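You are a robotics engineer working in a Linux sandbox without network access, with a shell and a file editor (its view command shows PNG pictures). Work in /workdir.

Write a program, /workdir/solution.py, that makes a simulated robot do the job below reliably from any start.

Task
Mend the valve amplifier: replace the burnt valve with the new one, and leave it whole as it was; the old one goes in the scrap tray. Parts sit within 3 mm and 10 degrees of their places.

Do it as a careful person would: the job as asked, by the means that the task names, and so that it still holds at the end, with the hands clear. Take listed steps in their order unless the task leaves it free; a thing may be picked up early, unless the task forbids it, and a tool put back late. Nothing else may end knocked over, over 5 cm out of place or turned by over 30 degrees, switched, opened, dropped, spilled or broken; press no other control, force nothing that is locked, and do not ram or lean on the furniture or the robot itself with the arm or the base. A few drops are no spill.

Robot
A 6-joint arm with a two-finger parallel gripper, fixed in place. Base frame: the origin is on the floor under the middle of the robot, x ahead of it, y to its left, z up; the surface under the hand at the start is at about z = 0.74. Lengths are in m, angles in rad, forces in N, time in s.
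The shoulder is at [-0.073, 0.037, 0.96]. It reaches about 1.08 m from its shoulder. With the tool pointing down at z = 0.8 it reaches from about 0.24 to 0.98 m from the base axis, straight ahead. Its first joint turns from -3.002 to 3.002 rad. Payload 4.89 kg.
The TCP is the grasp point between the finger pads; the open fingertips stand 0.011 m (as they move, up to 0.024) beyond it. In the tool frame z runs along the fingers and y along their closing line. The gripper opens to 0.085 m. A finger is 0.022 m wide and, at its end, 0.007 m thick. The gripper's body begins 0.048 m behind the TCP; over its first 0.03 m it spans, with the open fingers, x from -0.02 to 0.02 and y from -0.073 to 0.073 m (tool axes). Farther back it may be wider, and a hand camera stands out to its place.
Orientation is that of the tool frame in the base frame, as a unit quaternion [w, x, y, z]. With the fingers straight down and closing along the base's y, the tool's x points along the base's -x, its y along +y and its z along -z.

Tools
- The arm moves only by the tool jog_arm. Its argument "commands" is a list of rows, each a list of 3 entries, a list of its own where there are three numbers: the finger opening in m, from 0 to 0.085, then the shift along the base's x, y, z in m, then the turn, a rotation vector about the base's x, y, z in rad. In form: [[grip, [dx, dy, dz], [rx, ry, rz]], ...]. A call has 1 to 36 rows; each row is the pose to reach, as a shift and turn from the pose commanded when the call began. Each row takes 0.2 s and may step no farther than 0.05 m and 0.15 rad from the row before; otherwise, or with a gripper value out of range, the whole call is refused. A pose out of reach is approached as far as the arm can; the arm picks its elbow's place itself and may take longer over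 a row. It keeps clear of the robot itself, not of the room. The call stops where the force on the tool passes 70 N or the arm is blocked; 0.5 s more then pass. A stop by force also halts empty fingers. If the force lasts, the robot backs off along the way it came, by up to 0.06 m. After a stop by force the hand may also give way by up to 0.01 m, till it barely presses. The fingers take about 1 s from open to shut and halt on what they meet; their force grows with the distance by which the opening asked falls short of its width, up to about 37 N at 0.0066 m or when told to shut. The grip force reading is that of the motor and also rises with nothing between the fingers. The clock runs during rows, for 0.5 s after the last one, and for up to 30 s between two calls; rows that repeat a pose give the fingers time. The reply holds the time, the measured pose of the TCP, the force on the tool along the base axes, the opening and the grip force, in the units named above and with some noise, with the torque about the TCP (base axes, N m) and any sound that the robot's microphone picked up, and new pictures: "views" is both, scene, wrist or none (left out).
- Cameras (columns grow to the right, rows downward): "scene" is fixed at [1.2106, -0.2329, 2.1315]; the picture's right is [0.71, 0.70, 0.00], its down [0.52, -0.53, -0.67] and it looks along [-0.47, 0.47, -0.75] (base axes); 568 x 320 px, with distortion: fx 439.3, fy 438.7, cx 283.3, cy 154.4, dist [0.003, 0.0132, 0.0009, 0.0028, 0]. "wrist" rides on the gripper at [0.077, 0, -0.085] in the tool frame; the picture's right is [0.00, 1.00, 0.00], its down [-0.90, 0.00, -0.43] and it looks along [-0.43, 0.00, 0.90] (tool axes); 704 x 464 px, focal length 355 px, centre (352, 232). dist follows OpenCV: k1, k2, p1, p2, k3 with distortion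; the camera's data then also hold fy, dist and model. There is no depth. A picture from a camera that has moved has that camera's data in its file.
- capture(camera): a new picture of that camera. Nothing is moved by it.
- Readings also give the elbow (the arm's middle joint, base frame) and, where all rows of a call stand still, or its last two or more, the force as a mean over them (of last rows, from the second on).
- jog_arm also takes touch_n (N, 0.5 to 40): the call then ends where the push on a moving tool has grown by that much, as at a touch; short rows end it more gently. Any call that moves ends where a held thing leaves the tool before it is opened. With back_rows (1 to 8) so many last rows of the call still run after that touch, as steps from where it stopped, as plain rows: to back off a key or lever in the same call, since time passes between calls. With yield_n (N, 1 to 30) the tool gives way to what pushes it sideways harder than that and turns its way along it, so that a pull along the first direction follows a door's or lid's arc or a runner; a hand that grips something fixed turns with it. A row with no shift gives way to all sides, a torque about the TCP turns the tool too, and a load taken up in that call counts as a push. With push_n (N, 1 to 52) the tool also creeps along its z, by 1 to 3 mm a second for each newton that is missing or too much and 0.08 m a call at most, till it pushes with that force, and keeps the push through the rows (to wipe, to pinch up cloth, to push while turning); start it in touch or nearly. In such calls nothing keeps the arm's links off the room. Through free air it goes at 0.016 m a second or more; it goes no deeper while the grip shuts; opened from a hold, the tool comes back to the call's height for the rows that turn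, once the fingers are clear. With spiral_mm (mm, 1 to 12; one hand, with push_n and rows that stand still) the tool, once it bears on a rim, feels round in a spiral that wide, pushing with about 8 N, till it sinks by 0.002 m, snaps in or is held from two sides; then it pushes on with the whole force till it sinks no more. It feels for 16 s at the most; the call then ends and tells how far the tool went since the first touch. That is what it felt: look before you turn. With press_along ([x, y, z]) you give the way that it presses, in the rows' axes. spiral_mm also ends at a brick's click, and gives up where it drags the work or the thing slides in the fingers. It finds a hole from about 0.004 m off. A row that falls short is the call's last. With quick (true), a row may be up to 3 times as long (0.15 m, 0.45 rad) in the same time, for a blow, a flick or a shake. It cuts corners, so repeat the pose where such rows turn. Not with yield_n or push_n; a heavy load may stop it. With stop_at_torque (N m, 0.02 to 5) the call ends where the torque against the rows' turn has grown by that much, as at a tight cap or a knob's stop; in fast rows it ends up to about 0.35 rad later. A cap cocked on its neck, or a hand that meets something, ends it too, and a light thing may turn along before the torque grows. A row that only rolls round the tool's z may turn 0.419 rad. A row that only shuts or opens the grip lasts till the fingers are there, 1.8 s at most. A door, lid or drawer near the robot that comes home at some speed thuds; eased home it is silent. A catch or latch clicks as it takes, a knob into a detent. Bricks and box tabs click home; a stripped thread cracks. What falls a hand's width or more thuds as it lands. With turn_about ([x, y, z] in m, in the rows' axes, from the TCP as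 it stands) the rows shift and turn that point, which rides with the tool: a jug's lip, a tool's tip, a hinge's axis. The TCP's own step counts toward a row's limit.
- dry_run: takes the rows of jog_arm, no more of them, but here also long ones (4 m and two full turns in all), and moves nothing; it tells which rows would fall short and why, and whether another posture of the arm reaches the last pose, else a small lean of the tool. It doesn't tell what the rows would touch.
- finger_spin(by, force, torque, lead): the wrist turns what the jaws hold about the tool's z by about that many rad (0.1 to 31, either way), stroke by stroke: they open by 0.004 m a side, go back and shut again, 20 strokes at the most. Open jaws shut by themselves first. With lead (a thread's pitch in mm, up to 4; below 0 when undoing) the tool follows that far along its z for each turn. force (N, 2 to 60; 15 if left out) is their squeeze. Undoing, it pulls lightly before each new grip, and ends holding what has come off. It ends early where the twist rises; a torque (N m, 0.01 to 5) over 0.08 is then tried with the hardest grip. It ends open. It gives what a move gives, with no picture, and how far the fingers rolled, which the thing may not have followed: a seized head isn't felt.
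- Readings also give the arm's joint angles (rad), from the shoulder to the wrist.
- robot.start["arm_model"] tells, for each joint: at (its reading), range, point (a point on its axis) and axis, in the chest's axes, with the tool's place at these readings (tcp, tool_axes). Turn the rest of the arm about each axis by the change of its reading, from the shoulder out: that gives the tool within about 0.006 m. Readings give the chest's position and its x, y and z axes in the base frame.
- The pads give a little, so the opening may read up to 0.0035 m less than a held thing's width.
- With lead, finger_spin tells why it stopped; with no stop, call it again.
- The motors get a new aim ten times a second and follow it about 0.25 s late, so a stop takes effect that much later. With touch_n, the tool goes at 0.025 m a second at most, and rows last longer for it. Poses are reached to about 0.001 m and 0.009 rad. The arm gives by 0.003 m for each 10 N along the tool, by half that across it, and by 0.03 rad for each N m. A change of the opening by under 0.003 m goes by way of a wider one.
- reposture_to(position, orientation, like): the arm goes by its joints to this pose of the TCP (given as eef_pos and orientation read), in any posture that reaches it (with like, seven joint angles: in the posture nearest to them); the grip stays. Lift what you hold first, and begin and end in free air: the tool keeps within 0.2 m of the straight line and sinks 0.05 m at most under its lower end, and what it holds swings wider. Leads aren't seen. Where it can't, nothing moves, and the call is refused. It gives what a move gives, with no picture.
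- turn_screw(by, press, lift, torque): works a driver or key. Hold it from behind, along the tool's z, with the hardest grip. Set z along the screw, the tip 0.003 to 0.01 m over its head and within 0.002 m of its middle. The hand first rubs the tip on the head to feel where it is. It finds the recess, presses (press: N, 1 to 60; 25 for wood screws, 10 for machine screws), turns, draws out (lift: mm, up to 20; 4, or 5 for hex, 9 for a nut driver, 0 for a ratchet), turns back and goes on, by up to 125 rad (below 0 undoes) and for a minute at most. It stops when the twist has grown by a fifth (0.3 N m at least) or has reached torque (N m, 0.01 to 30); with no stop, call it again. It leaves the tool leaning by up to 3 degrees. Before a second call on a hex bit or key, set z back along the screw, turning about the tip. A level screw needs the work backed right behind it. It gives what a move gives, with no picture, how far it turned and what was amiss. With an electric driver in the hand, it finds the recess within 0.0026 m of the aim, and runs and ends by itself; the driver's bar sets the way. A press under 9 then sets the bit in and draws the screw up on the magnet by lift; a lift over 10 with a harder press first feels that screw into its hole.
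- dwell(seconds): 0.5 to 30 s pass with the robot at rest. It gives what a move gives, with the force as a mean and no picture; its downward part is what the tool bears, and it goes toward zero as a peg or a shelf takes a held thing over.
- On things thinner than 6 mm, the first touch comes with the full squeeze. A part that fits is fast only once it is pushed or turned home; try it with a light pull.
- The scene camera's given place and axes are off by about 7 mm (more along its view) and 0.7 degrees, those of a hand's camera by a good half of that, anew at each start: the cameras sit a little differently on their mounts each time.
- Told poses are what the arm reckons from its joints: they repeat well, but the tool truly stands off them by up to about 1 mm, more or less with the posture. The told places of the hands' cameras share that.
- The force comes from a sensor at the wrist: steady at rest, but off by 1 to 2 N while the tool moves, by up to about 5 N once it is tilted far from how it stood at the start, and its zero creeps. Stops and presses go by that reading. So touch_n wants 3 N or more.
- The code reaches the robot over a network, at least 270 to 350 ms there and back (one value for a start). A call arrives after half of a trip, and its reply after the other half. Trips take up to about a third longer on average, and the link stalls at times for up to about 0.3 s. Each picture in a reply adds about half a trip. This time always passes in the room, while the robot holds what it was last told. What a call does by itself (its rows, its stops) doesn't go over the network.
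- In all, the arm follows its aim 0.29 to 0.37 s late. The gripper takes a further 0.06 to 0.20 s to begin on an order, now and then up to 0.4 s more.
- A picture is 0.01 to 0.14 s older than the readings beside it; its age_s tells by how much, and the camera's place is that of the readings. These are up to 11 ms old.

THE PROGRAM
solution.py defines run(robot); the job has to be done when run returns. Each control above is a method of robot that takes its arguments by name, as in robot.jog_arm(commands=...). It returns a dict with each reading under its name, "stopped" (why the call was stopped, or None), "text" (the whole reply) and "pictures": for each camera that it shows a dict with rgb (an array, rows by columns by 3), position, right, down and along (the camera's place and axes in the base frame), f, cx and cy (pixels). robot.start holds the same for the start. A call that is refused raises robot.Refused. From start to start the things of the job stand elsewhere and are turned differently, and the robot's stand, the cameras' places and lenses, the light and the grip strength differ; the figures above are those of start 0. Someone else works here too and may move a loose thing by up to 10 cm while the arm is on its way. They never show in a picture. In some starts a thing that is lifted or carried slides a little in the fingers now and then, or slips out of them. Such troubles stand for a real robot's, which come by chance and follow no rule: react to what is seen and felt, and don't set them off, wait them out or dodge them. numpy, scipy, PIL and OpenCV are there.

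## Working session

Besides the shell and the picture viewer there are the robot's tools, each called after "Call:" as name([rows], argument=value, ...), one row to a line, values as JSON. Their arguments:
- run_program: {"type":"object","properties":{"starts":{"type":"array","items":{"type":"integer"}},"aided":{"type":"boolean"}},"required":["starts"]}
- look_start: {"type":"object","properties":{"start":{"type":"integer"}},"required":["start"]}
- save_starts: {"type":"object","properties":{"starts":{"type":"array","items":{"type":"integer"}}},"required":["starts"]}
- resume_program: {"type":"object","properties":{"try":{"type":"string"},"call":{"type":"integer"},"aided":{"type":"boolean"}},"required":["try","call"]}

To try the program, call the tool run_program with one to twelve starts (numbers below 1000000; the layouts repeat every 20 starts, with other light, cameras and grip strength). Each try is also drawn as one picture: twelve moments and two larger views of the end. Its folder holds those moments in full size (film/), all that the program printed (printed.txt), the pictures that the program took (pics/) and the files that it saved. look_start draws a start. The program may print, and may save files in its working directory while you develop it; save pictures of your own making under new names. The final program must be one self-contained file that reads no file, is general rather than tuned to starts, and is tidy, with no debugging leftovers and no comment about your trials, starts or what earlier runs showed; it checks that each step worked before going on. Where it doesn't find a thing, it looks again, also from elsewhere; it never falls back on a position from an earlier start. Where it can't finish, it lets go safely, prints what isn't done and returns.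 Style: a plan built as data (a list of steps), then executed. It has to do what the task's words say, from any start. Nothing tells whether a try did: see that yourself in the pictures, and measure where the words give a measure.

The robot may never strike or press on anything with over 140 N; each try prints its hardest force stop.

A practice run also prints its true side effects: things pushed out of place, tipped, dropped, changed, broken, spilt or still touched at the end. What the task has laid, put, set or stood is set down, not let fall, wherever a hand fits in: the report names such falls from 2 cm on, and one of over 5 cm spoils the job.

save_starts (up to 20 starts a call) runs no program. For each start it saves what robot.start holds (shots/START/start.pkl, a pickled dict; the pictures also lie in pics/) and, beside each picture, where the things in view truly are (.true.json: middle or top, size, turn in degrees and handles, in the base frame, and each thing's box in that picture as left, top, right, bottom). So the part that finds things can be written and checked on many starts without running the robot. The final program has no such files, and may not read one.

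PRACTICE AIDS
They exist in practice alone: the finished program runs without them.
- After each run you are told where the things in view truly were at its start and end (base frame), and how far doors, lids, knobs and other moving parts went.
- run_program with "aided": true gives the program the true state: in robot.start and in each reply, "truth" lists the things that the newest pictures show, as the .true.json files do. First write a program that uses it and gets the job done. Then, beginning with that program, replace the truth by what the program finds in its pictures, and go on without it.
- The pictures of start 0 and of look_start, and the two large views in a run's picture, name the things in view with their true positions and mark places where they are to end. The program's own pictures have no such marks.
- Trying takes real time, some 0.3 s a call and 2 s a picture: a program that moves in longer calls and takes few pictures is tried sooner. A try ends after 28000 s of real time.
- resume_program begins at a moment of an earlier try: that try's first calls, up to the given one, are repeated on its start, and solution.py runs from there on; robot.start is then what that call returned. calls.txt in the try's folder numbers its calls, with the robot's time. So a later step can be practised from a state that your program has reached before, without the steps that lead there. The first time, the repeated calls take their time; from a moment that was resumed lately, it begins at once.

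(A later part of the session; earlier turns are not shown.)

```bash
cd /workdir && cat src/00_head.py src/10_outline.py src/20_models.py src/25_hand.py src/30_view.py
```

```text
"""Replace the burnt valve of a valve amplifier.

Things are found by fitting their outlines to wrist pictures, moves are checked
against a box model of the bench, and the job is the list PLAN at the end.
Lengths are in m and angles in rad; a pose is a 4 x 4 matrix in the base frame.
"""
from dataclasses import dataclass
from functools import lru_cache, partial
from itertools import chain, combinations, product, takewhile
from typing import Callable

import cv2
import numpy as np
from numpy.linalg import inv, norm
from scipy import ndimage
from scipy.spatial.transform import Rotation

X, Y, Z = np.eye(3)
QUARTER = np.pi / 2


class Setback(Exception):
    """A step did not go as meant; it may be tried again after a fresh look."""


# ------------------------------------------------------------------- poses

def shift(x=0.0, y=0.0, z=0.0):
    pose = np.eye(4)
    pose[:3, 3] = x, y, z
    return pose


def turn(vector):
    pose = np.eye(4)
    pose[:3, :3] = cv2.Rodrigues(np.asarray(vector, float))[0]
    return pose


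def twist(six):
    return shift(*six[:3]) @ turn(six[3:])


def untwist(pose):
    return np.r_[pose[:3, 3], Rotation.from_matrix(pose[:3, :3]).as_rotvec()]


def placed(pose, points):
    return np.asarray(points) @ pose[:3, :3].T + pose[:3, 3]


def moved(pose, balls):
    """Like placed(), for rows of a centre and a radius."""
    return np.column_stack([placed(pose, balls[:, :3]), balls[:, 3]])


def wrap(angle):
    return (angle + np.pi) % (2 * np.pi) - np.pi


def heading(vector):
    return np.arctan2(vector[1], vector[0])


def tilt(pose):
    return np.arccos(np.clip(pose[2, 2], -1, 1))


def apart(a, b):
    return norm(a[:3, 3] - b[:3, 3])


def around(count):
    return np.arange(count) * 2 * np.pi / count


def levelled(pose):
    return shift(*pose[:3, 3]) @ turn(Z * heading(pose[:3, 0]))


def hand_pose(point, look, pitch=0.0, roll=0.0):
    """Fingers down, the camera facing the heading `look`; pitch swings the fingers that way."""
    return shift(*point) @ turn(Z * look) @ turn(-Y * pitch) @ turn(X * roll) @ turn(Y * np.pi)


def hand_angles(pose):
    upright = (pose @ turn(Y * np.pi))[:3, :3]
    return Rotation.from_matrix(upright).as_euler("ZYX") * (1, -1, 1)


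# ---------------------------------------------------------------- outlines
# An outline has one row for each edge point: its place, tangent and outward
# direction, the picture layer that shows it, and its sign (1: inside higher).

BRIGHT, DARK, EITHER, WARM = (0, 1), (0, -1), (0, 0), (1, 1)


def edges(points, tangents, outward, kind):
    rows = np.empty((len(points), 11))
    rows[:, :3], rows[:, 3:6], rows[:, 6:9], rows[:, 9:] = points, tangents, outward, kind
    return rows


def line(start, end, outward, kind, count):
    span = np.subtract(end, start)
    shares = (np.arange(count)[:, None] + 0.5) / count
    return edges(start + shares * span, span / norm(span), outward, kind)


def arc(centre, radius, middle, half, kind, count):
    angles = middle + half * ((np.arange(count) + 0.5) * 2 / count - 1)
    cos, sin = np.cos(angles)[:, None], np.sin(angles)[:, None]
    return edges(centre + radius * (cos * X + sin * Y), cos * Y - sin * X, cos * X + sin * Y, kind)


def polygon(corners, kind, counts):
    corners = np.asarray(corners, float)
    return np.vstack([line(a, b, (a + b) / 2 - corners.mean(0), kind, count)
                      for a, b, count in zip(corners, np.roll(corners, -1, 0), counts)])


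def drum(eye, radius, low, high, kind, count):
    """Silhouette of a cylinder about the z axis."""
    facing = heading(eye)
    half = np.arccos(min(1.0, radius / max(norm(eye[:2]), 1e-6)))
    parts = []
    for height, end_seen in ((low, eye[2] < low), (high, eye[2] > high)):
        middle, width = (facing + np.pi, np.pi - half) if end_seen else (facing, half)
        parts.append(arc(Z * height, radius, middle, width, kind, round(count * width / QUARTER)))
    for angle in (facing - half, facing + half) if half > 0 else ():
        out = np.array([np.cos(angle), np.sin(angle), 0])
        parts.append(line(radius * out + Z * low, radius * out + Z * high, out, kind, count // 2))
    return np.vstack(parts)


def dome(eye, height, radius, rise, kind, count):
    """Silhouette of a blunt dome on the z axis."""
    sight = eye - Z * height
    sine = radius / norm(sight)
    sight = sight / norm(sight)
    side = np.array([-np.sin(heading(sight)), np.cos(heading(sight)), 0])
    other = np.cross(sight, side)
    cos, sin = np.cos(around(count))[:, None], np.sin(around(count))[:, None]
    out = sine * sight + np.sqrt(1 - sine ** 2) * (cos * side + sin * other)
    shoulder = (radius - rise) * out * (1, 1, 0) / norm(out[:, :2], axis=1, keepdims=True)
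    return edges(Z * height + shoulder + rise * out, cos * other - sin * side, out, kind)[out[:, 2] > 0]


def block(eye, low, high, kind, pitch, inset=0.0):
    """Silhouette of a box, without `inset` at the ends of its level edges."""
    bounds = np.array([low, high], float)
    seen = np.array([eye < bounds[0], eye > bounds[1]])
    parts = []
    for along, i, j in product(range(3), (0, 1), (0, 1)):
        a, b = (along + 1) % 3, (along + 2) % 3
        if seen[i, a] != seen[j, b]:
            ends, out = bounds.copy(), np.zeros(3)
            ends[:, a], ends[:, b] = bounds[i, a], bounds[j, b]
            ends[:, along] += (inset, -inset) if along < 2 else 0
            out[a], out[b] = 2 * i - 1, 2 * j - 1
            parts.append(line(*ends, out, kind, round(np.ptp(ends[:, along]) / pitch)))
    return np.vstack(parts)


# ------------------------------------------------------------------- parts
# Each part's frame lies at its foot. The amplifier's lies under its middle
# socket, with the front and the arrows towards -y; a valve's stripe faces -y.

BENCH = 0.74
DECK = 0.056                    # top of the chassis
SOCKETS = (-0.058, 0.0, 0.058)  # along the amplifier's x
SOCKET_TOP = 0.060
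SPIGOT = 0.014                  # what a valve sinks into a socket or the stand
VALVE_RADIUS, GLASS_RADIUS = 0.0156, 0.0142
COLLAR, DOME = 0.023, 0.078     # middles of a valve's black base and of its dome
VALVE_MIDDLE = 0.046
CAGE = np.array([0.0875, 0.0274, 0.096])    # half length, half width, height
KNOB, KNOB_RADIUS = 0.1095, 0.011
TRAY = np.array([0.070, 0.0425, 0.032])
TRAY_FLOOR = 0.004
STAND = np.array([0.035, 0.030, 0.024])
LEAFLET_LEAN = turn(X * -0.3)
VALVE_ON_SIDE = turn(X * -(QUARTER + 0.03))

# Solids are lists of rounded boxes: low corner, high corner, rounding.
AMPLIFIER_SOLID = [((-0.125, -0.035, 0), (0.125, 0.116, DECK), 0),
                   ((-0.005, -0.050, 0.015), (0.100, -0.035, 0.045), 0),       # controls
                   ((-0.111, 0.050, DECK), (0.111, 0.116, 0.120), 0),          # transformers
                   ((-0.098, 0, DECK), (-0.098, 0, 0.069), 0.003),             # the cage's pins
                   ((0.098, 0, DECK), (0.098, 0, 0.069), 0.003)]
CAGE_SOLID = [(CAGE * (-1, -1, 0), CAGE, 0),
              ((-0.107, -0.010, 0), (0.107, 0.010, 0.012), 0),
              (Z * KNOB, Z * KNOB, KNOB_RADIUS)]
VALVE_SOLID = [(Z * SPIGOT, Z * DOME, VALVE_RADIUS)]
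TRAY_SOLID = [(TRAY * low, TRAY * high, 0.003) for low, high in (
    ((-1, -1, 0), (-1, 1, 1)), ((1, -1, 0), (1, 1, 1)), ((-1, -1, 0), (1, -1, 1)), ((-1, 1, 0), (1, 1, 1)))]
STAND_SOLID = [(STAND * (-1, -1, 0), STAND, 0)]
LEAFLET_SOLID = [((-0.21, 0, 0), (0.21, 0.25, 0.28), 0.008)]
BENCH_SOLID = [((-2, -2, -2), (2, 2, 0), 0)]
ROBOT_SOLID = [((-0.25, -0.25, -1), (0.15, 0.12, -0.16), 0.025), (-Z, 0 * Z, 0.06)]   # from its shoulder


def cage_outline(eye):
    """At a grazing angle the lid and the lowest rail mirror the bench and show no edge against it."""
    from_above = eye[2] - CAGE[2] > 0.6 * abs(eye[1])
    body = block(eye, (-0.085, -CAGE[1], 0.0064 * from_above), (0.085, *CAGE[1:]), DARK, 0.007)
    lid = polygon(CAGE * [(-1, -1, 1), (1, -1, 1), (1, 1, 1), (-1, 1, 1)], DARK, (24, 8, 24, 8))
    near = ((eye - lid[:, :3]) * lid[:, 6:9]).sum(1) > 0
    lid[near, 9:] = EITHER
    parts = [body[body[:, 2] < CAGE[2]], lid[near | from_above]]
    if eye[2] > KNOB - 0.3 * abs(eye[1]):
        parts.append(drum(eye, KNOB_RADIUS, KNOB - 0.0055, KNOB + 0.0055, BRIGHT, 12))
    return np.vstack(parts)


def chassis_outline(eye):
    """The front panel and the top of the capacitor."""
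    can = np.array([0.006, 0.085, 0.106])
    panel = [(x, -0.034, z) for x, z in ((-0.125, 0.007), (0.125, 0.007), (0.125, DECK), (-0.125, DECK))]
    parts = []
    if eye[1] > -0.06 - 0.2 * eye[2]:
        parts.append(arc(can, 0.0163, heading(can - eye), 1.5, BRIGHT, 14))
    if eye[1] < -0.06:
        parts.append(polygon(panel, BRIGHT, (24, 8, 36, 8)))
    return np.vstack(parts)


def caged_amplifier_outline(eye):
    cage = cage_outline(eye - Z * DECK)
    cage = cage[cage[:, 2] > 0.007]
    cage[:, 2] += DECK
    return np.vstack([chassis_outline(eye), cage])


def open_amplifier_outline(eye):
    """The chassis with its arrows and the near rims of its sockets."""
    arrow = np.array([(-0.004, -0.0264, DECK), (0.004, -0.0264, DECK), (0, -0.018, DECK)])
    parts = [chassis_outline(eye)]
    for x in SOCKETS:
        parts += [polygon(arrow + X * x, BRIGHT, (4, 4, 4)),
                  arc((x, 0, DECK + 0.0003), 0.0173, heading(eye - X * x), 1.3, BRIGHT, 14)]
    return np.vstack(parts)


def in_sight(rows, eye, heights, radius):
    """The rows that are not hidden behind balls at these heights on the z axis."""
    rays = (eye - rows[:, :3]) / norm(eye - rows[:, :3], axis=1, keepdims=True)
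    to_balls = np.outer(heights, Z)[:, None] - rows[:, :3]
    ahead = (to_balls * rays).sum(2)
    return rows[~((ahead > 0) & ((to_balls ** 2).sum(2) - ahead ** 2 < radius ** 2)).any(0)]


def glass_outline(eye):
    rows = drum(eye, GLASS_RADIUS, 0.036, DOME, EITHER, 12)
    return np.vstack([rows[rows[:, 5] == 1], dome(eye, 0.080, 0.0141, 0.011, EITHER, 28)])


def valve_outline(eye):
    base = drum(eye, VALVE_RADIUS, 0.013, 0.0333, DARK, 16)
    discs = [arc(Z * height, 0.0125, heading(eye), 1.3, BRIGHT, 10) for height in (0.0406, 0.0717)]
    return np.vstack([in_sight(base, eye, (0.046, 0.062, DOME), 0.0135),
                      in_sight(np.vstack(discs), eye, (DOME + 0.007,), 0.010), glass_outline(eye)])


def striped_valve_outline(eye):
    stripe = [(0.0017 * side, -0.016, z) for side, z in ((-1, 0.0146), (1, 0.0146), (1, 0.033), (-1, 0.033))]
    return np.vstack([valve_outline(eye), in_sight(polygon(stripe, BRIGHT, (4, 7, 4, 7)), eye, (0.034, 0.05), 0.015)])


def burnt_valve_outline(eye):
    base = drum(eye, VALVE_RADIUS, 0.013, 0.0333, EITHER, 12)
    return np.vstack([in_sight(base, eye, (0.038, 0.05, 0.064, DOME), GLASS_RADIUS),
                      arc(Z * 0.034, GLASS_RADIUS, heading(eye), 1.0, EITHER, 8),
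                      arc(Z * DOME, GLASS_RADIUS, heading(eye), 1.2, EITHER, 12), glass_outline(eye)])


def tray_outline(eye):
    return block(eye, TRAY * (-1, -1, 0.3), TRAY, WARM, 0.005, inset=0.012)


def stand_outline(eye):
    return np.vstack([block(eye, STAND * (-1, -1, 0), STAND, WARM, 0.005),
                      arc(Z * STAND[2], 0.0108, 0, np.pi, DARK, 30)])


def leaflet_outline(_):
    """The foot and the sides of the card."""
    return np.vstack([line(-0.21 * X, 0.21 * X, -Z, BRIGHT, 40)]
                     + [line(end * X, end * X + 0.2 * Z, end * X, BRIGHT, 20) for end in (-0.21, 0.21)])


# -------------------------------------------------------------------- hand

CAMERA = shift(0.077, 0, -0.085) @ turn(Y * -0.4451) @ turn(Z * QUARTER)
WRIST = 0.242                   # from the TCP back to the last joint but one
WIDE, READY = 0.085, 0.042      # finger openings for looking and for going round a part


def fingertip(opening):
    """How far the fingertips stand beyond the TCP."""
    return np.sqrt(0.0571 ** 2 - (opening / 2 - 0.0049) ** 2) - 0.032


def finger_balls(opening):
    """Balls (x, y, z, radius in the tool frame) that fill the fingers and their links."""
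    tip, inner = fingertip(opening), opening / 2
    balls = [(x, inner + 0.0037, tip - back, 0.004)
             for x in (-0.0075, 0, 0.0075) for back in np.arange(0.0035, 0.04, 0.0055)]
    for x in (-0.007, 0.007):
        balls += [(x, inner + out, tip - back, radius) for out, back, radius in (
            (0.009, 0.024, 0.005), (0.009, 0.032, 0.005), (0.009, 0.044, 0.009), (0.017, 0.047, 0.008))]
        balls += list(np.linspace((x, inner + 0.025, tip - 0.051, 0.008), (x, 0.059, -0.080, 0.011), 5))
        balls += list(np.linspace((2 * x, inner + 0.009, tip - 0.046, 0.006), (2 * x, 0.013, -0.080, 0.007), 5))
    return np.vstack([balls, np.multiply(balls, (1, -1, 1, 1))])


@lru_cache
def hand_balls(opening):
    """The fingers, the camera with its bracket, and the gripper's body up to the wrist."""
    camera = [(*placed(CAMERA, (x, y, -0.011)), 0.020) for x, y in product((-0.011, 0.011), repeat=2)]
    body = [(0, 0, -back, 0.050) for back in np.arange(0.11, 0.28, 0.03)]
    return np.vstack([finger_balls(opening), camera, (0.055, 0, -0.118, 0.028), body])


def pad_outline(opening):
    """The light sides of the two finger pads, in the tool frame."""
    pad = np.array([(0.011, opening / 2 + out, fingertip(opening) - back) for out, back in
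                    ((0.0014, 0.0385), (0.0067, 0.0385), (0.0067, 0.0045), (0.0014, 0.0045))])
    return np.vstack([polygon(pad * (1, side, 1), BRIGHT, (4, 10, 0, 10)) for side in (1, -1)])


def grip(height, pitch, depth):
    """The hand in a part's frame, pinching its axis at `height`, `depth` beyond the TCP."""
    return hand_pose(Z * height, QUARTER, pitch) @ shift(z=-depth)


def either_way(grips):
    return [pose @ turn(Z * half) for half in (0, np.pi) for pose in grips]


KNOB_GRIPS = either_way([grip(KNOB, 0, 0.013)])
SLANTED_KNOB_GRIPS = [grip(KNOB + 0.001, pitch, 0.017) @ turn(Z * half)
                      for pitch in np.arange(0.2, 1.5, 0.2) for half in (0, np.pi)]
TOP_GRIPS = [turn(Z * yaw) @ grip(0.079, 0, 0) for yaw in (0, 0.3, -0.3, 0.6, -0.6)]
SLANTED_GRIPS = [grip(0.062, pitch, 0.018) for pitch in (0.7, 0.85, 0.55, 1.0)]
CROSS_GRIPS = either_way([grip(height, QUARTER + lean, 0.017)
                          for height in (0.05, 0.064, COLLAR) for lean in (0, -0.4, 0.4)])


# ---------------------------------------------------------------- pictures

class View:
    """A wrist picture. `mounting` is the shared correction of the camera's told pose."""

    def __init__(self, picture, opening, mounting):
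        axes = np.column_stack([picture[name] for name in ("right", "down", "along")])
        self.told = shift(*picture["position"]) @ turn(Rotation.from_matrix(axes).as_rotvec())
        self.hand = self.told @ inv(CAMERA)
        self.pads = lambda _: pad_outline(opening)
        self.mounting = mounting
        self.focal = picture["f"]
        self.centre = np.array([picture["cx"], picture["cy"]]) - 0.5
        self.rgb = cv2.GaussianBlur(np.asarray(picture["rgb"], np.float32), (0, 0), 0.7)
        self.grey = self.rgb.mean(2)
        red, _, blue = np.moveaxis(self.rgb, 2, 0)
        self.layers = np.stack([self.grey, 60 + 120 * (red - blue) / (red + blue + 20)])
        fingers = np.zeros(self.grey.shape, np.uint8)
        for *centre, radius in finger_balls(opening):
            point = placed(self.hand, centre)
            size = 1.25 * radius * self.scale(point)
            cv2.circle(fingers, np.rint(self.project(point)).astype(int).tolist(), int(size), 1, -1)
        self.unblocked = np.pad(fingers[3:-3, 3:-3] == 0, 3)

    @property
    def camera(self):
        return self.told @ self.mounting

    def project(self, points):
        camera = self.camera
        local = (points - camera[:3, 3]) @ camera[:3, :3]
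        return local[..., :2] / np.maximum(local[..., 2:], 1e-3) * self.focal + self.centre

    def on_level(self, pixel, height):
        camera = self.camera
        ray = camera[:3, :3] @ np.append((pixel - self.centre) / self.focal, 1)
        return camera[:3, 3] + ray * (height - camera[2, 3]) / min(ray[2], -1e-3)

    def scale(self, point):
        """Pixels to a metre at this point."""
        return self.focal / max(placed(inv(self.camera), point)[2], 0.05)

    def nearest(self, pixels):
        """Index of the picture's nearest pixels."""
        cell = np.clip(np.rint(pixels), 0, np.subtract(self.grey.shape[::-1], 1)).astype(int)
        return cell[..., 1], cell[..., 0]

    def shows(self, points):
        return self.unblocked[self.nearest(self.project(points))]

    def sample(self, layer, pixels):
        where = np.broadcast_arrays(layer, pixels[..., 1], pixels[..., 0])
        return ndimage.map_coordinates(self.layers, where, order=1, mode="nearest")

    def trace(self, outline, pose):
        """The outline of a thing at this pose, with its pixels and their outward normals."""
        rows = outline(placed(inv(pose), self.camera[:3, 3]))
        pixels = self.project(placed(pose, rows[:, :3]))
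        along = self.project(placed(pose, rows[:, :3] + 1e-4 * rows[:, 3:6])) - pixels
        out = self.project(placed(pose, rows[:, :3] + 1e-4 * rows[:, 6:9])) - pixels
        normals = along[:, ::-1] * (1, -1) / (norm(along, axis=1, keepdims=True) + 1e-12)
        return rows, pixels, normals * np.sign((normals * out).sum(1, keepdims=True))

    def match(self, outline, pose, reach):
        """Edges within `reach` pixels: model points, pixels, normals, and how many were sought."""
        rows, pixels, normals = self.trace(outline, pose)
        steps = np.arange(-reach - 1.5, reach + 1.6, 0.5)
        profile = self.sample(rows[:, 9:10], pixels[:, None] + steps[:, None] * normals[:, None])
        fall = signed(profile[:, :-4] - profile[:, 4:], rows[:, 10:11])
        before, peak, after, steps = fall[:, :-2], fall[:, 1:-1], fall[:, 2:], steps[3:-3]
        distinct = (peak >= before) & (peak > after) & (peak > 2 + 0.04 * profile[:, 3:-3])
        peaks = np.arange(len(rows)), np.argmax(distinct * peak / (1 + (steps / reach) ** 2), 1)
        bend = np.minimum(before[peaks] - 2 * peak[peaks] + after[peaks], -1e-6)
        offset = steps[peaks[1]] + 0.25 * (before[peaks] - after[peaks]) / bend
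        targets, along = pixels + offset[:, None] * normals, normals[:, ::-1] * (1.5, -1.5)
        skew = self.sample(rows[:, 9], targets + along) - self.sample(rows[:, 9], targets - along)
        sought = self.unblocked[self.nearest(pixels)]
        found = sought & distinct[peaks] & (np.abs(skew) < 1.5 + 0.5 * peak[peaks])
        return rows[found, :3], targets[found], normals[found], sought.sum()


def signed(fall, sign):
    return np.where(sign == 0, np.abs(fall), sign * fall)


def refine(views, outline, guess, freedom, reaches=(6, 4, 3, 2, 2), calibrate=False):
    """Fit a pose to the edges in the views; `freedom` is its spread along and about its own axes.

    With `calibrate` the camera's mounting is fitted too, with the finger pads as
    fixed marks. Returns the pose and the share of the outline that lies on an edge.
    """
    spread = np.r_[freedom, np.repeat((0.005, 0.008), 3) * calibrate]
    mounting = views[0].mounting
    first = mounting.copy()
    state = np.zeros(12)

    def sights(trial):
        mounting[:] = first @ twist((trial * spread)[6:])
        return ([(view, outline, guess @ twist((trial * spread)[:6])) for view in views]
                + [(view, view.pads, view.hand) for view in views if calibrate])

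    def misses(trial):
        return np.concatenate([((view.project(placed(pose, points)) - pixels) * normals).sum(1)
                               for (view, _, pose), (points, pixels, normals, _) in zip(sights(trial), matches)])

    for reach in reaches:
        matches = [view.match(shape, pose, reach) for view, shape, pose in sights(state)]
        miss = misses(state)
        slopes = np.column_stack([(misses(state + 0.01 * unit) - miss) / 0.01 if free else 0 * miss
                                  for unit, free in zip(np.eye(12), spread)])
        change = np.zeros(12)
        for softness in np.geomspace(reach, reach / 4, 6):
            weighted = slopes.T / (1 + ((miss + slopes @ change) / softness) ** 2) / softness ** 2 / 4
            change = -np.linalg.solve(weighted @ slopes + np.eye(12), weighted @ miss + state)
        state += change
        miss = misses(state)
    sought = sum(match[3] for match in matches)
    return guess @ twist((state * spread)[:6]), (np.abs(miss) < 1.2).sum() / max(sought, 30)


def search(views, outline, guesses, span, pitch, freedom, keep=3, axes=(X, Y)):
    """Slide the guesses along the axes by up to `span` and refine the best few."""
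    steps = np.arange(-span, span + pitch / 2, pitch)
    slides = np.array(list(product(steps, repeat=len(axes)))) @ axes
    scored = []
    for guess in guesses:
        total, count = np.zeros((2, len(slides)))
        for view in views:
            rows, _, normals = view.trace(outline, guess)
            pixels = view.project(placed(guess, rows[:, :3]) + slides[:, None])
            across = normals * max(1.5, 0.7 * pitch * view.scale(guess[:3, 3]))
            along = across[:, ::-1] * (1, -1)
            inner, outer, ahead, behind = (view.layers[(rows[:, 9].astype(int), *view.nearest(pixels + side))]
                                           for side in (-across, across, along, -along))
            contrast = (signed(inner - outer, rows[:, 10]) - np.abs(ahead - behind)) / (inner + outer + 20)
            seen = view.unblocked[view.nearest(pixels)]
            total += (np.clip(contrast, -0.04, 0.07) * seen).sum(1)
            count += seen.sum(1) + 0.3 * (~seen).sum(1)
        slide = np.argmax(total / count)
        scored.append((shift(*slides[slide]) @ guess, (total / count)[slide]))
    return ranked([refine(views, outline, pose, freedom) for pose, _ in ranked(scored)[:keep]])


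def ranked(fits):
    """Pairs of a pose and its score, the best first."""
    return sorted(fits, key=lambda fit: -fit[1])
```

```bash
cd /workdir && cat src/40_find.py src/50_arm.py
```

```text
# ---------------------------------------------------------- finding things

# Freedoms for refine(), along and about a thing's own axes.
FLAT = (0.01, 0.01, 0.0002, 0.002, 0.002, 0.2)
LYING = (0.01, 0.0002, 0.01, 0.002, 0.2, 0)
LOOSE = (0.01, 0.01, 0.01, 0.1, 0.1, 0.2)
HELD = (0.003, 0.003, 0.002, 0.06, 0.06, 0.2)
STEADY = (0.003, 0.003, 0, 0, 0, 0.002)
SLACK = 0.016                   # how far a guess may float over, or sink into, what bears it


def resting(pose):
    """The freedom of a thing that can only slide on what bears it."""
    return FLAT if tilt(pose) < 0.8 else LYING


def blobs(views, weights, level, radius, count):
    """Places on a level where a mix of the colours stands out from its surroundings."""
    pitch = radius / 4
    steps = np.arange(-0.5, 0.5, pitch)
    found = []
    for view in views:
        grid = view.on_level(view.centre, level) + steps[:, None, None] * X + steps[:, None] * Y
        pixels = view.project(grid).astype(np.float32)
        flat = cv2.remap(np.log(view.rgb + 15) @ np.float32(weights), pixels, None,
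                         cv2.INTER_LINEAR, borderMode=cv2.BORDER_REPLICATE)
        flat = cv2.GaussianBlur(flat, (0, 0), 1.5)
        ring = [np.roll(flat, (round(8 * np.cos(a)), round(8 * np.sin(a))), (0, 1)) for a in around(12)]
        height = (flat - np.sort(ring, 0)[8]) * view.shows(grid)
        peaks = (height == ndimage.maximum_filter(height, 7)) & (height > 0.1)
        found += sorted(zip(height[peaks], grid[peaks]), key=lambda peak: -peak[0])[:count]
    places = []
    for _, place in sorted(found, key=lambda peak: -peak[0]):
        if all(norm(place - other) > radius / 2 for other in places):
            places.append(place)
    return places


def best(fits, least):
    """The best of the ranked poses, or None if it has less support than `least`."""
    return fits[0][0] if fits and fits[0][1] >= least else None


def reddest_place(picture):
    """Where on the bench the scene camera sees something like the red tray."""
    steps = np.arange(-1, 1, 0.01)
    grid = np.array(list(product(steps, steps, [BENCH + TRAY[2] / 2])))
    right, down, along = ((grid - picture["position"]) @ picture[axis] for axis in ("right", "down", "along"))
    pixels = picture["f"] * np.array([down, right]) / np.maximum(along, 1e-3) + [[picture["cy"]], [picture["cx"]]]
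    redness = ndimage.map_coordinates(np.log(picture["rgb"] + 15.0) @ (1, -1.5, 0.5), pixels, order=1)
    return grid[np.argmax(ndimage.gaussian_filter(redness.reshape(len(steps), -1), 3))]


def find_caged_amplifier(view):
    """Found by the cage's knob; the chassis tells the front from the back."""
    knobs = blobs([view], (1, 1, -1), BENCH + DECK + KNOB, KNOB_RADIUS, 4)
    guesses = [shift(*knob[:2], BENCH) @ turn(Z * yaw) for knob in knobs for yaw in around(72)]
    fits = search([view], caged_amplifier_outline, guesses, 0.004, 0.004, LOOSE)
    pose = best(ranked([refine([view], chassis_outline, pose @ turn(Z * half), FLAT)
                        for pose, support in fits if support > 0.5 for half in (0, np.pi)]), 0.55)
    return None if pose is None else shift(z=BENCH - pose[2, 3]) @ levelled(pose)


def find_nearby(views, outline, pose, pitch):
    """Likely poses of a thing that stands on the bench roughly at this pose."""
    here = shift(*pose[:3, 3])
    guesses = [here @ turn(Z * yaw) @ inv(here) @ pose for yaw in np.arange(-0.5, 0.51, 0.05)]
    return search(views, outline, guesses, 0.12, pitch, FLAT)


def find_tray(views):
    guesses = [shift(*place[:2], BENCH) @ turn(Z * yaw / 2)
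               for place in blobs(views, (1, -1, 0), BENCH + 0.02, 0.05, 2) for yaw in around(24)]
    return best(search(views, tray_outline, guesses, 0.06, 0.005, FLAT), 0.45)


def find_stand(views):
    guesses = [shift(*place[:2], BENCH) @ turn(Z * yaw / 2)
               for place in blobs(views, (0, 1, -1), BENCH + 0.02, 0.035, 3) for yaw in around(18)]
    return best(search(views, stand_outline, guesses, 0.024, 0.004, FLAT), 0.45)


@dataclass
class Mark:
    """A round patch on a part's axis in which a mix of the colours stands out."""
    height: float
    radius: float
    weights: tuple

    def places(self, views, level):
        return blobs(views, self.weights, level, self.radius, 30)


def attitudes(lean, step, round_part):
    """Turns, about `step` apart, that leave a part leaning by this angle."""
    yaws = around(max(1, round(2 * np.pi * np.sin(lean) / step)))
    spins = [0] if round_part else np.arange(0, np.pi, step)
    return [turn(Z * yaw) @ turn(X * -lean) @ turn(Z * spin) for yaw in yaws for spin in spins]


def likely_places(part, places, footing):
    """The places at which the part's mark is neither inside something nor high in the air."""
    return [place for place in places if -SLACK < footing(np.array([[*place, part.mark.radius]])) < 0.12]


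def guesses_at(part, places, turns, footing):
    """The poses, with the mark at one of the places, in which something bears the part."""
    balls = part.balls()
    poses = [shift(*place) @ attitude @ shift(z=-part.mark.height) for place in places for attitude in turns]
    return [pose for pose in poses if abs(footing(moved(pose, balls))) < SLACK]


def find_on_bench(views, part, footing):
    """Likely poses of a part that stands on the bench or lies on its side there."""
    step, pitch = (0.2, 0.002) if part.round else (0.09, 0.006)
    standing, lying = attitudes(0, step, part.round), attitudes(QUARTER + 0.03 * part.round, step, True)
    fits = []
    for turns, level, span, freedom in ((standing, part.mark.height, 0.018, FLAT), (lying, part.girth, 0.012, LYING)):
        places = likely_places(part, part.mark.places(views, BENCH + level), footing)
        fits += search(views, part.outline, guesses_at(part, places, turns, footing), span, pitch, freedom, 8)
    return fits


def crossings(views, mark):
    """Points at which two views' rays through likely marks meet."""
    sightings = [(view.camera[:3, 3], mark.places([view], BENCH + DECK)) for view in views]
    points = []
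    for (eye, places), (other_eye, other_places) in combinations(sightings, 2):
        for place, other in product(places, other_places):
            rays = np.column_stack([place - eye, other_eye - other])
            ahead, back = (rays * np.linalg.lstsq(rays, other_eye - eye, rcond=None)[0]).T
            point = (eye + ahead + other_eye - back) / 2
            if norm(eye + ahead - point) < mark.radius / 4 and all(norm(point - known) > 0.012 for known in points):
                points.append(point)
    return points


def find_anywhere(views, part, footing, near):
    """Likely poses of a part that may rest or lean on anything near this point."""
    count, span, pitch = (25, 0.010, 0.004) if part.round else (10, 0.004, 0.008)
    turns = [attitude for lean in np.arange(0, 2.3, 0.2) for attitude in attitudes(lean, 0.2, part.round)]
    places = likely_places(part, crossings(views, part.mark), footing)
    fits = []
    for place in sorted(places, key=lambda point: norm(point - near))[:count]:
        guesses = guesses_at(part, [place], turns, footing)
        fits += search(views, part.outline, guesses, span, pitch, LOOSE, 20, (X, Y, Z))
    return [refine(views, part.outline, pose, LOOSE) for pose, _ in ranked(fits)[:40]]


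def find_stripe(view, valve):
    """The valve's pose turned about its axis so that -y meets its white stripe, or None."""
    angles = around(180)
    out = np.column_stack([np.sin(angles), -np.cos(angles), 0 * angles])
    points = out[:, None] * VALVE_RADIUS + np.outer(np.linspace(0.019, 0.031, 7), Z)
    sight = placed(inv(valve), view.camera[:3, 3]) - points[:, 3]
    seen = ((sight * out).sum(1) > 0.2 * norm(sight, axis=1)) & view.shows(placed(valve, points)).all(1)
    shade = np.log(np.median(view.sample(0, view.project(placed(valve, points))), 1) + 10)
    beside = np.maximum(np.roll(shade, 6), np.roll(shade, -6))
    ridge = (ndimage.uniform_filter1d(shade, 3, mode="wrap") - beside) * seen
    return valve @ turn(Z * angles[np.argmax(ridge)]) if ridge.max() > 0.35 else None


def warmth(view, valve):
    """How brown the glass of a valve at this pose looks."""
    facing = valve @ turn(Z * heading(placed(inv(valve), view.camera[:3, 3])))
    glass = list(product([0.013], (-0.005, 0, 0.005), np.linspace(0.04, 0.06, 6)))
    return np.median(view.sample(1, view.project(placed(facing, glass))))


class BenchMap:
    """Where the bench is, and how far each of its places is from whatever lies on it."""

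    CELL = 0.005

    def __init__(self, views, amplifier):
        steps = np.arange(-0.9, 0.9, self.CELL)
        self.grid = amplifier[:3, 3] + steps[:, None, None] * X + steps[:, None] * Y
        apron = placed(amplifier, list(product(np.arange(-0.25, 0.2, 0.01), np.arange(-0.18, -0.07, 0.01), [0])))
        seen, bare = np.zeros((2, len(steps), len(steps)))
        for view in views:
            samples = np.vstack([apron, self.grid[bare > 0]])
            shade = np.log(cv2.GaussianBlur(view.rgb, (0, 0), 1.2) + 10)
            shade -= shade[..., 1:2] * (1, 0, 1)
            shade -= np.median(shade[view.nearest(view.project(samples[view.shows(samples)]))], 0)
            plain = ((np.abs(shade) < (0.07, 0.45, 0.07))
                     & (ndimage.morphological_gradient(shade, (5, 5, 1)) < 0.15)).all(2)
            shown = view.shows(self.grid)
            seen += shown
            bare += shown & plain[view.nearest(view.project(self.grid))]
        patches, _ = ndimage.label(ndimage.binary_opening((bare == seen) & (seen > 0), iterations=2))
        touching = patches[self.cells(apron)]
        free = np.isin(patches, touching[touching > 0])
        if not free.any():
            raise Setback("no bare bench is in sight")
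        self.middle = self.grid[free].mean(0)
        self.rim = cv2.convexHull(self.grid[free, :2].astype(np.float32))
        self.room = self.CELL * (ndimage.distance_transform_edt(free) - ndimage.distance_transform_edt(~free))

    def cells(self, points):
        cell = np.rint((points - self.grid[0, 0]) / self.CELL).astype(int).clip(0, len(self.grid) - 1)
        return cell[..., 0], cell[..., 1]

    def holds(self, point):
        return cv2.pointPolygonTest(self.rim, point[:2].tolist(), True) > -0.02

    def spots(self, half_length, half_width, near):
        """Poses with bare bench for this far around them; the roomiest and nearest first."""
        patch = list(product(np.linspace(-half_length, half_length, 9), np.linspace(-half_width, half_width, 9), [0]))
        places = self.grid[::4, ::4][self.room[::4, ::4] > 0.04]
        scored = []
        for yaw in (0, QUARTER):
            facing = turn(Z * (heading(near[:3, 0]) + yaw))
            room = self.room[self.cells(places[:, None] + placed(facing, patch))].min(1)
            scores = np.minimum(room, 0.1) - 0.08 * norm(places - near[:3, 3], axis=1)
            scored += [(shift(*place) @ facing, score) for place, score in zip(places[room > 0.015], scores[room > 0.015])]
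        return [pose for pose, _ in ranked(scored)]


# --------------------------------------------------------------------- arm

BRISK, GENTLE, SLOW, CREEP = 0.04, 0.02, 0.004, 0.001   # longest shift in a row
UPPER_ARM, FOREARM = 0.425, 0.392
EASY_REACH = 0.6


class Arm:
    """The robot's controls in terms of hand poses."""

    def __init__(self, robot):
        self.robot = robot
        self.reply = robot.start
        self.shoulder = np.add(robot.start["chest position"], robot.start["arm_model"]["point"][0])
        self.aim = self.pose
        self.opening = WIDE
        self.mounting = np.eye(4)
        self.heard = ""

    @property
    def pose(self):
        w, *xyz = self.reply["orientation"]
        return shift(*self.reply["eef_pos"]) @ turn(Rotation.from_quat([*xyz, w]).as_rotvec())

    @property
    def width(self):
        return self.reply["gripper_width"]

    @property
    def holding(self):
        return self.opening == 0 and self.width > 0.017

    def azimuth(self, hand):
        """The angle of the first joint."""
        wrist = placed(hand, Z * -WRIST) - self.shoulder
        return heading(wrist) - np.arcsin(min(1.0, 0.134 / norm(wrist[:2])))

    def wrist_balls(self, hand):
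        """Balls that fill the wrist and the forearm's end; None if the pose is out of reach."""
        azimuth = self.azimuth(hand)
        across = turn(Z * azimuth)[:3, 1]
        link = np.cross(across, hand[:3, 2])
        last = placed(hand, Z * -WRIST)
        middle = last + 0.1 * link / norm(link)
        first = middle - 0.127 * across
        span = first - self.shoulder
        if (norm(link) < 0.3 or link @ hand[:3, 0] < np.cos(2.97) * norm(link)
                or not 0.2 < norm(span) < UPPER_ARM + FOREARM - 0.005):
            return None
        bend = np.arccos((UPPER_ARM ** 2 + span @ span - FOREARM ** 2) / (2 * UPPER_ARM * norm(span)))
        lean = np.arcsin(span[2] / norm(span)) + bend - QUARTER
        if lean > min(0.25, 0.85 - 0.45 * abs(azimuth)):    # the upper arm would meet the robot's body
            return None
        centres = np.vstack([np.linspace(last, middle, 3), np.linspace(middle, first, 4),
                             np.linspace(first, first - 0.3 * span, 4)])
        return np.column_stack([centres, np.full(len(centres), 0.06)])

    def polar(self, hand):
        """A pose as bearing and distance from the shoulder, height, and angles within the last joint's range."""
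        (look, pitch, roll), azimuth, out = hand_angles(hand), self.azimuth(hand), hand[:2, 3] - self.shoulder[:2]
        return np.array([heading(out), norm(out), hand[2, 3], azimuth + wrap(look - azimuth), pitch, roll])

    def from_polar(self, bearing, distance, height, *angles):
        return hand_pose(placed(shift(*self.shoulder[:2], height) @ turn(Z * bearing), distance * X), *angles)

    def eased(self, hand, share, height):
        """The pose raised to this height and moved by this share towards an easy posture."""
        state = self.polar(hand)
        state[[1, 4]] += share * ((EASY_REACH, 0) - state[[1, 4]])
        state[2] = max(state[2], height)
        return self.from_polar(*state)

    def between(self, start, goal, step):
        """Poses along a move that curves round the robot; a fast one begins and ends softly."""
        first, last = self.polar(start), self.polar(goal)
        way = last - first
        count = max(norm(way[:3] * (max(first[1], last[1]), 1, 1)) / step, np.abs(way[3:]).sum() / 0.12)
        if step > SLOW:
            shares = np.sin(np.linspace(0, QUARTER, int(count * QUARTER) + 2)[1:]) ** 2
        else:
            shares = np.linspace(0, 1, int(count) + 2)[1:]
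        return [self.from_polar(*state) for state in first + shares[:, None] * way]

    def follow(self, poses, **options):
        """Go through the poses; tells whether a stop that the options ask for ended the move."""
        loaded = self.holding
        for first in range(0, len(poses), 24):
            stretch = poses[first:first + 24]
            rows = [[self.opening, (pose - self.aim)[:3, 3].tolist(), untwist(pose @ inv(self.aim))[3:].tolist()]
                    for pose in stretch]
            self.reply = self.robot.jog_arm(commands=rows, **options)
            self.heard += str(self.reply.get("heard", ""))
            stopped, short = self.reply["stopped"], "out of reach" in self.reply["text"]
            if "on the row's line" in self.reply["text"]:
                self.aim = shift(z=(self.pose - self.aim)[2, 3]) @ self.aim
            else:
                self.aim = self.pose if stopped or short else stretch[-1]
            if loaded and (not self.holding or "left the tool" in self.reply["text"]):
                raise Setback("the part slipped out of the fingers")
            if short and apart(self.pose, stretch[-1]) > 0.003:
                raise Setback("the arm fell short of its aim")
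            if stopped and not options:
                raise Setback(stopped)
            if stopped:
                return True
        return False

    def glide(self, goal, step):
        if np.abs(untwist(inv(self.aim) @ goal)).max() > 0.0002:
            self.follow(self.between(self.aim, goal, step))

    def rise(self, height):
        self.glide(shift(z=height) @ self.aim, SLOW)

    def sink(self, depth, step, force):
        """Go straight down; tells whether a touch with this force ended the move."""
        return self.follow(self.between(self.aim, shift(z=-depth) @ self.aim, step), touch_n=force)

    def feel_in(self):
        """Press down lightly and feel round in a small spiral till the held part sinks."""
        self.follow([self.aim] * 3, push_n=8, spiral_mm=5, press_along=[0, 0, -1])

    def set_fingers(self, opening):
        if opening != self.opening:
            self.opening = opening
            self.follow([self.aim])

    def look(self):
        return View(self.robot.capture(camera="wrist")["pictures"]["wrist"], self.width, self.mounting)
```

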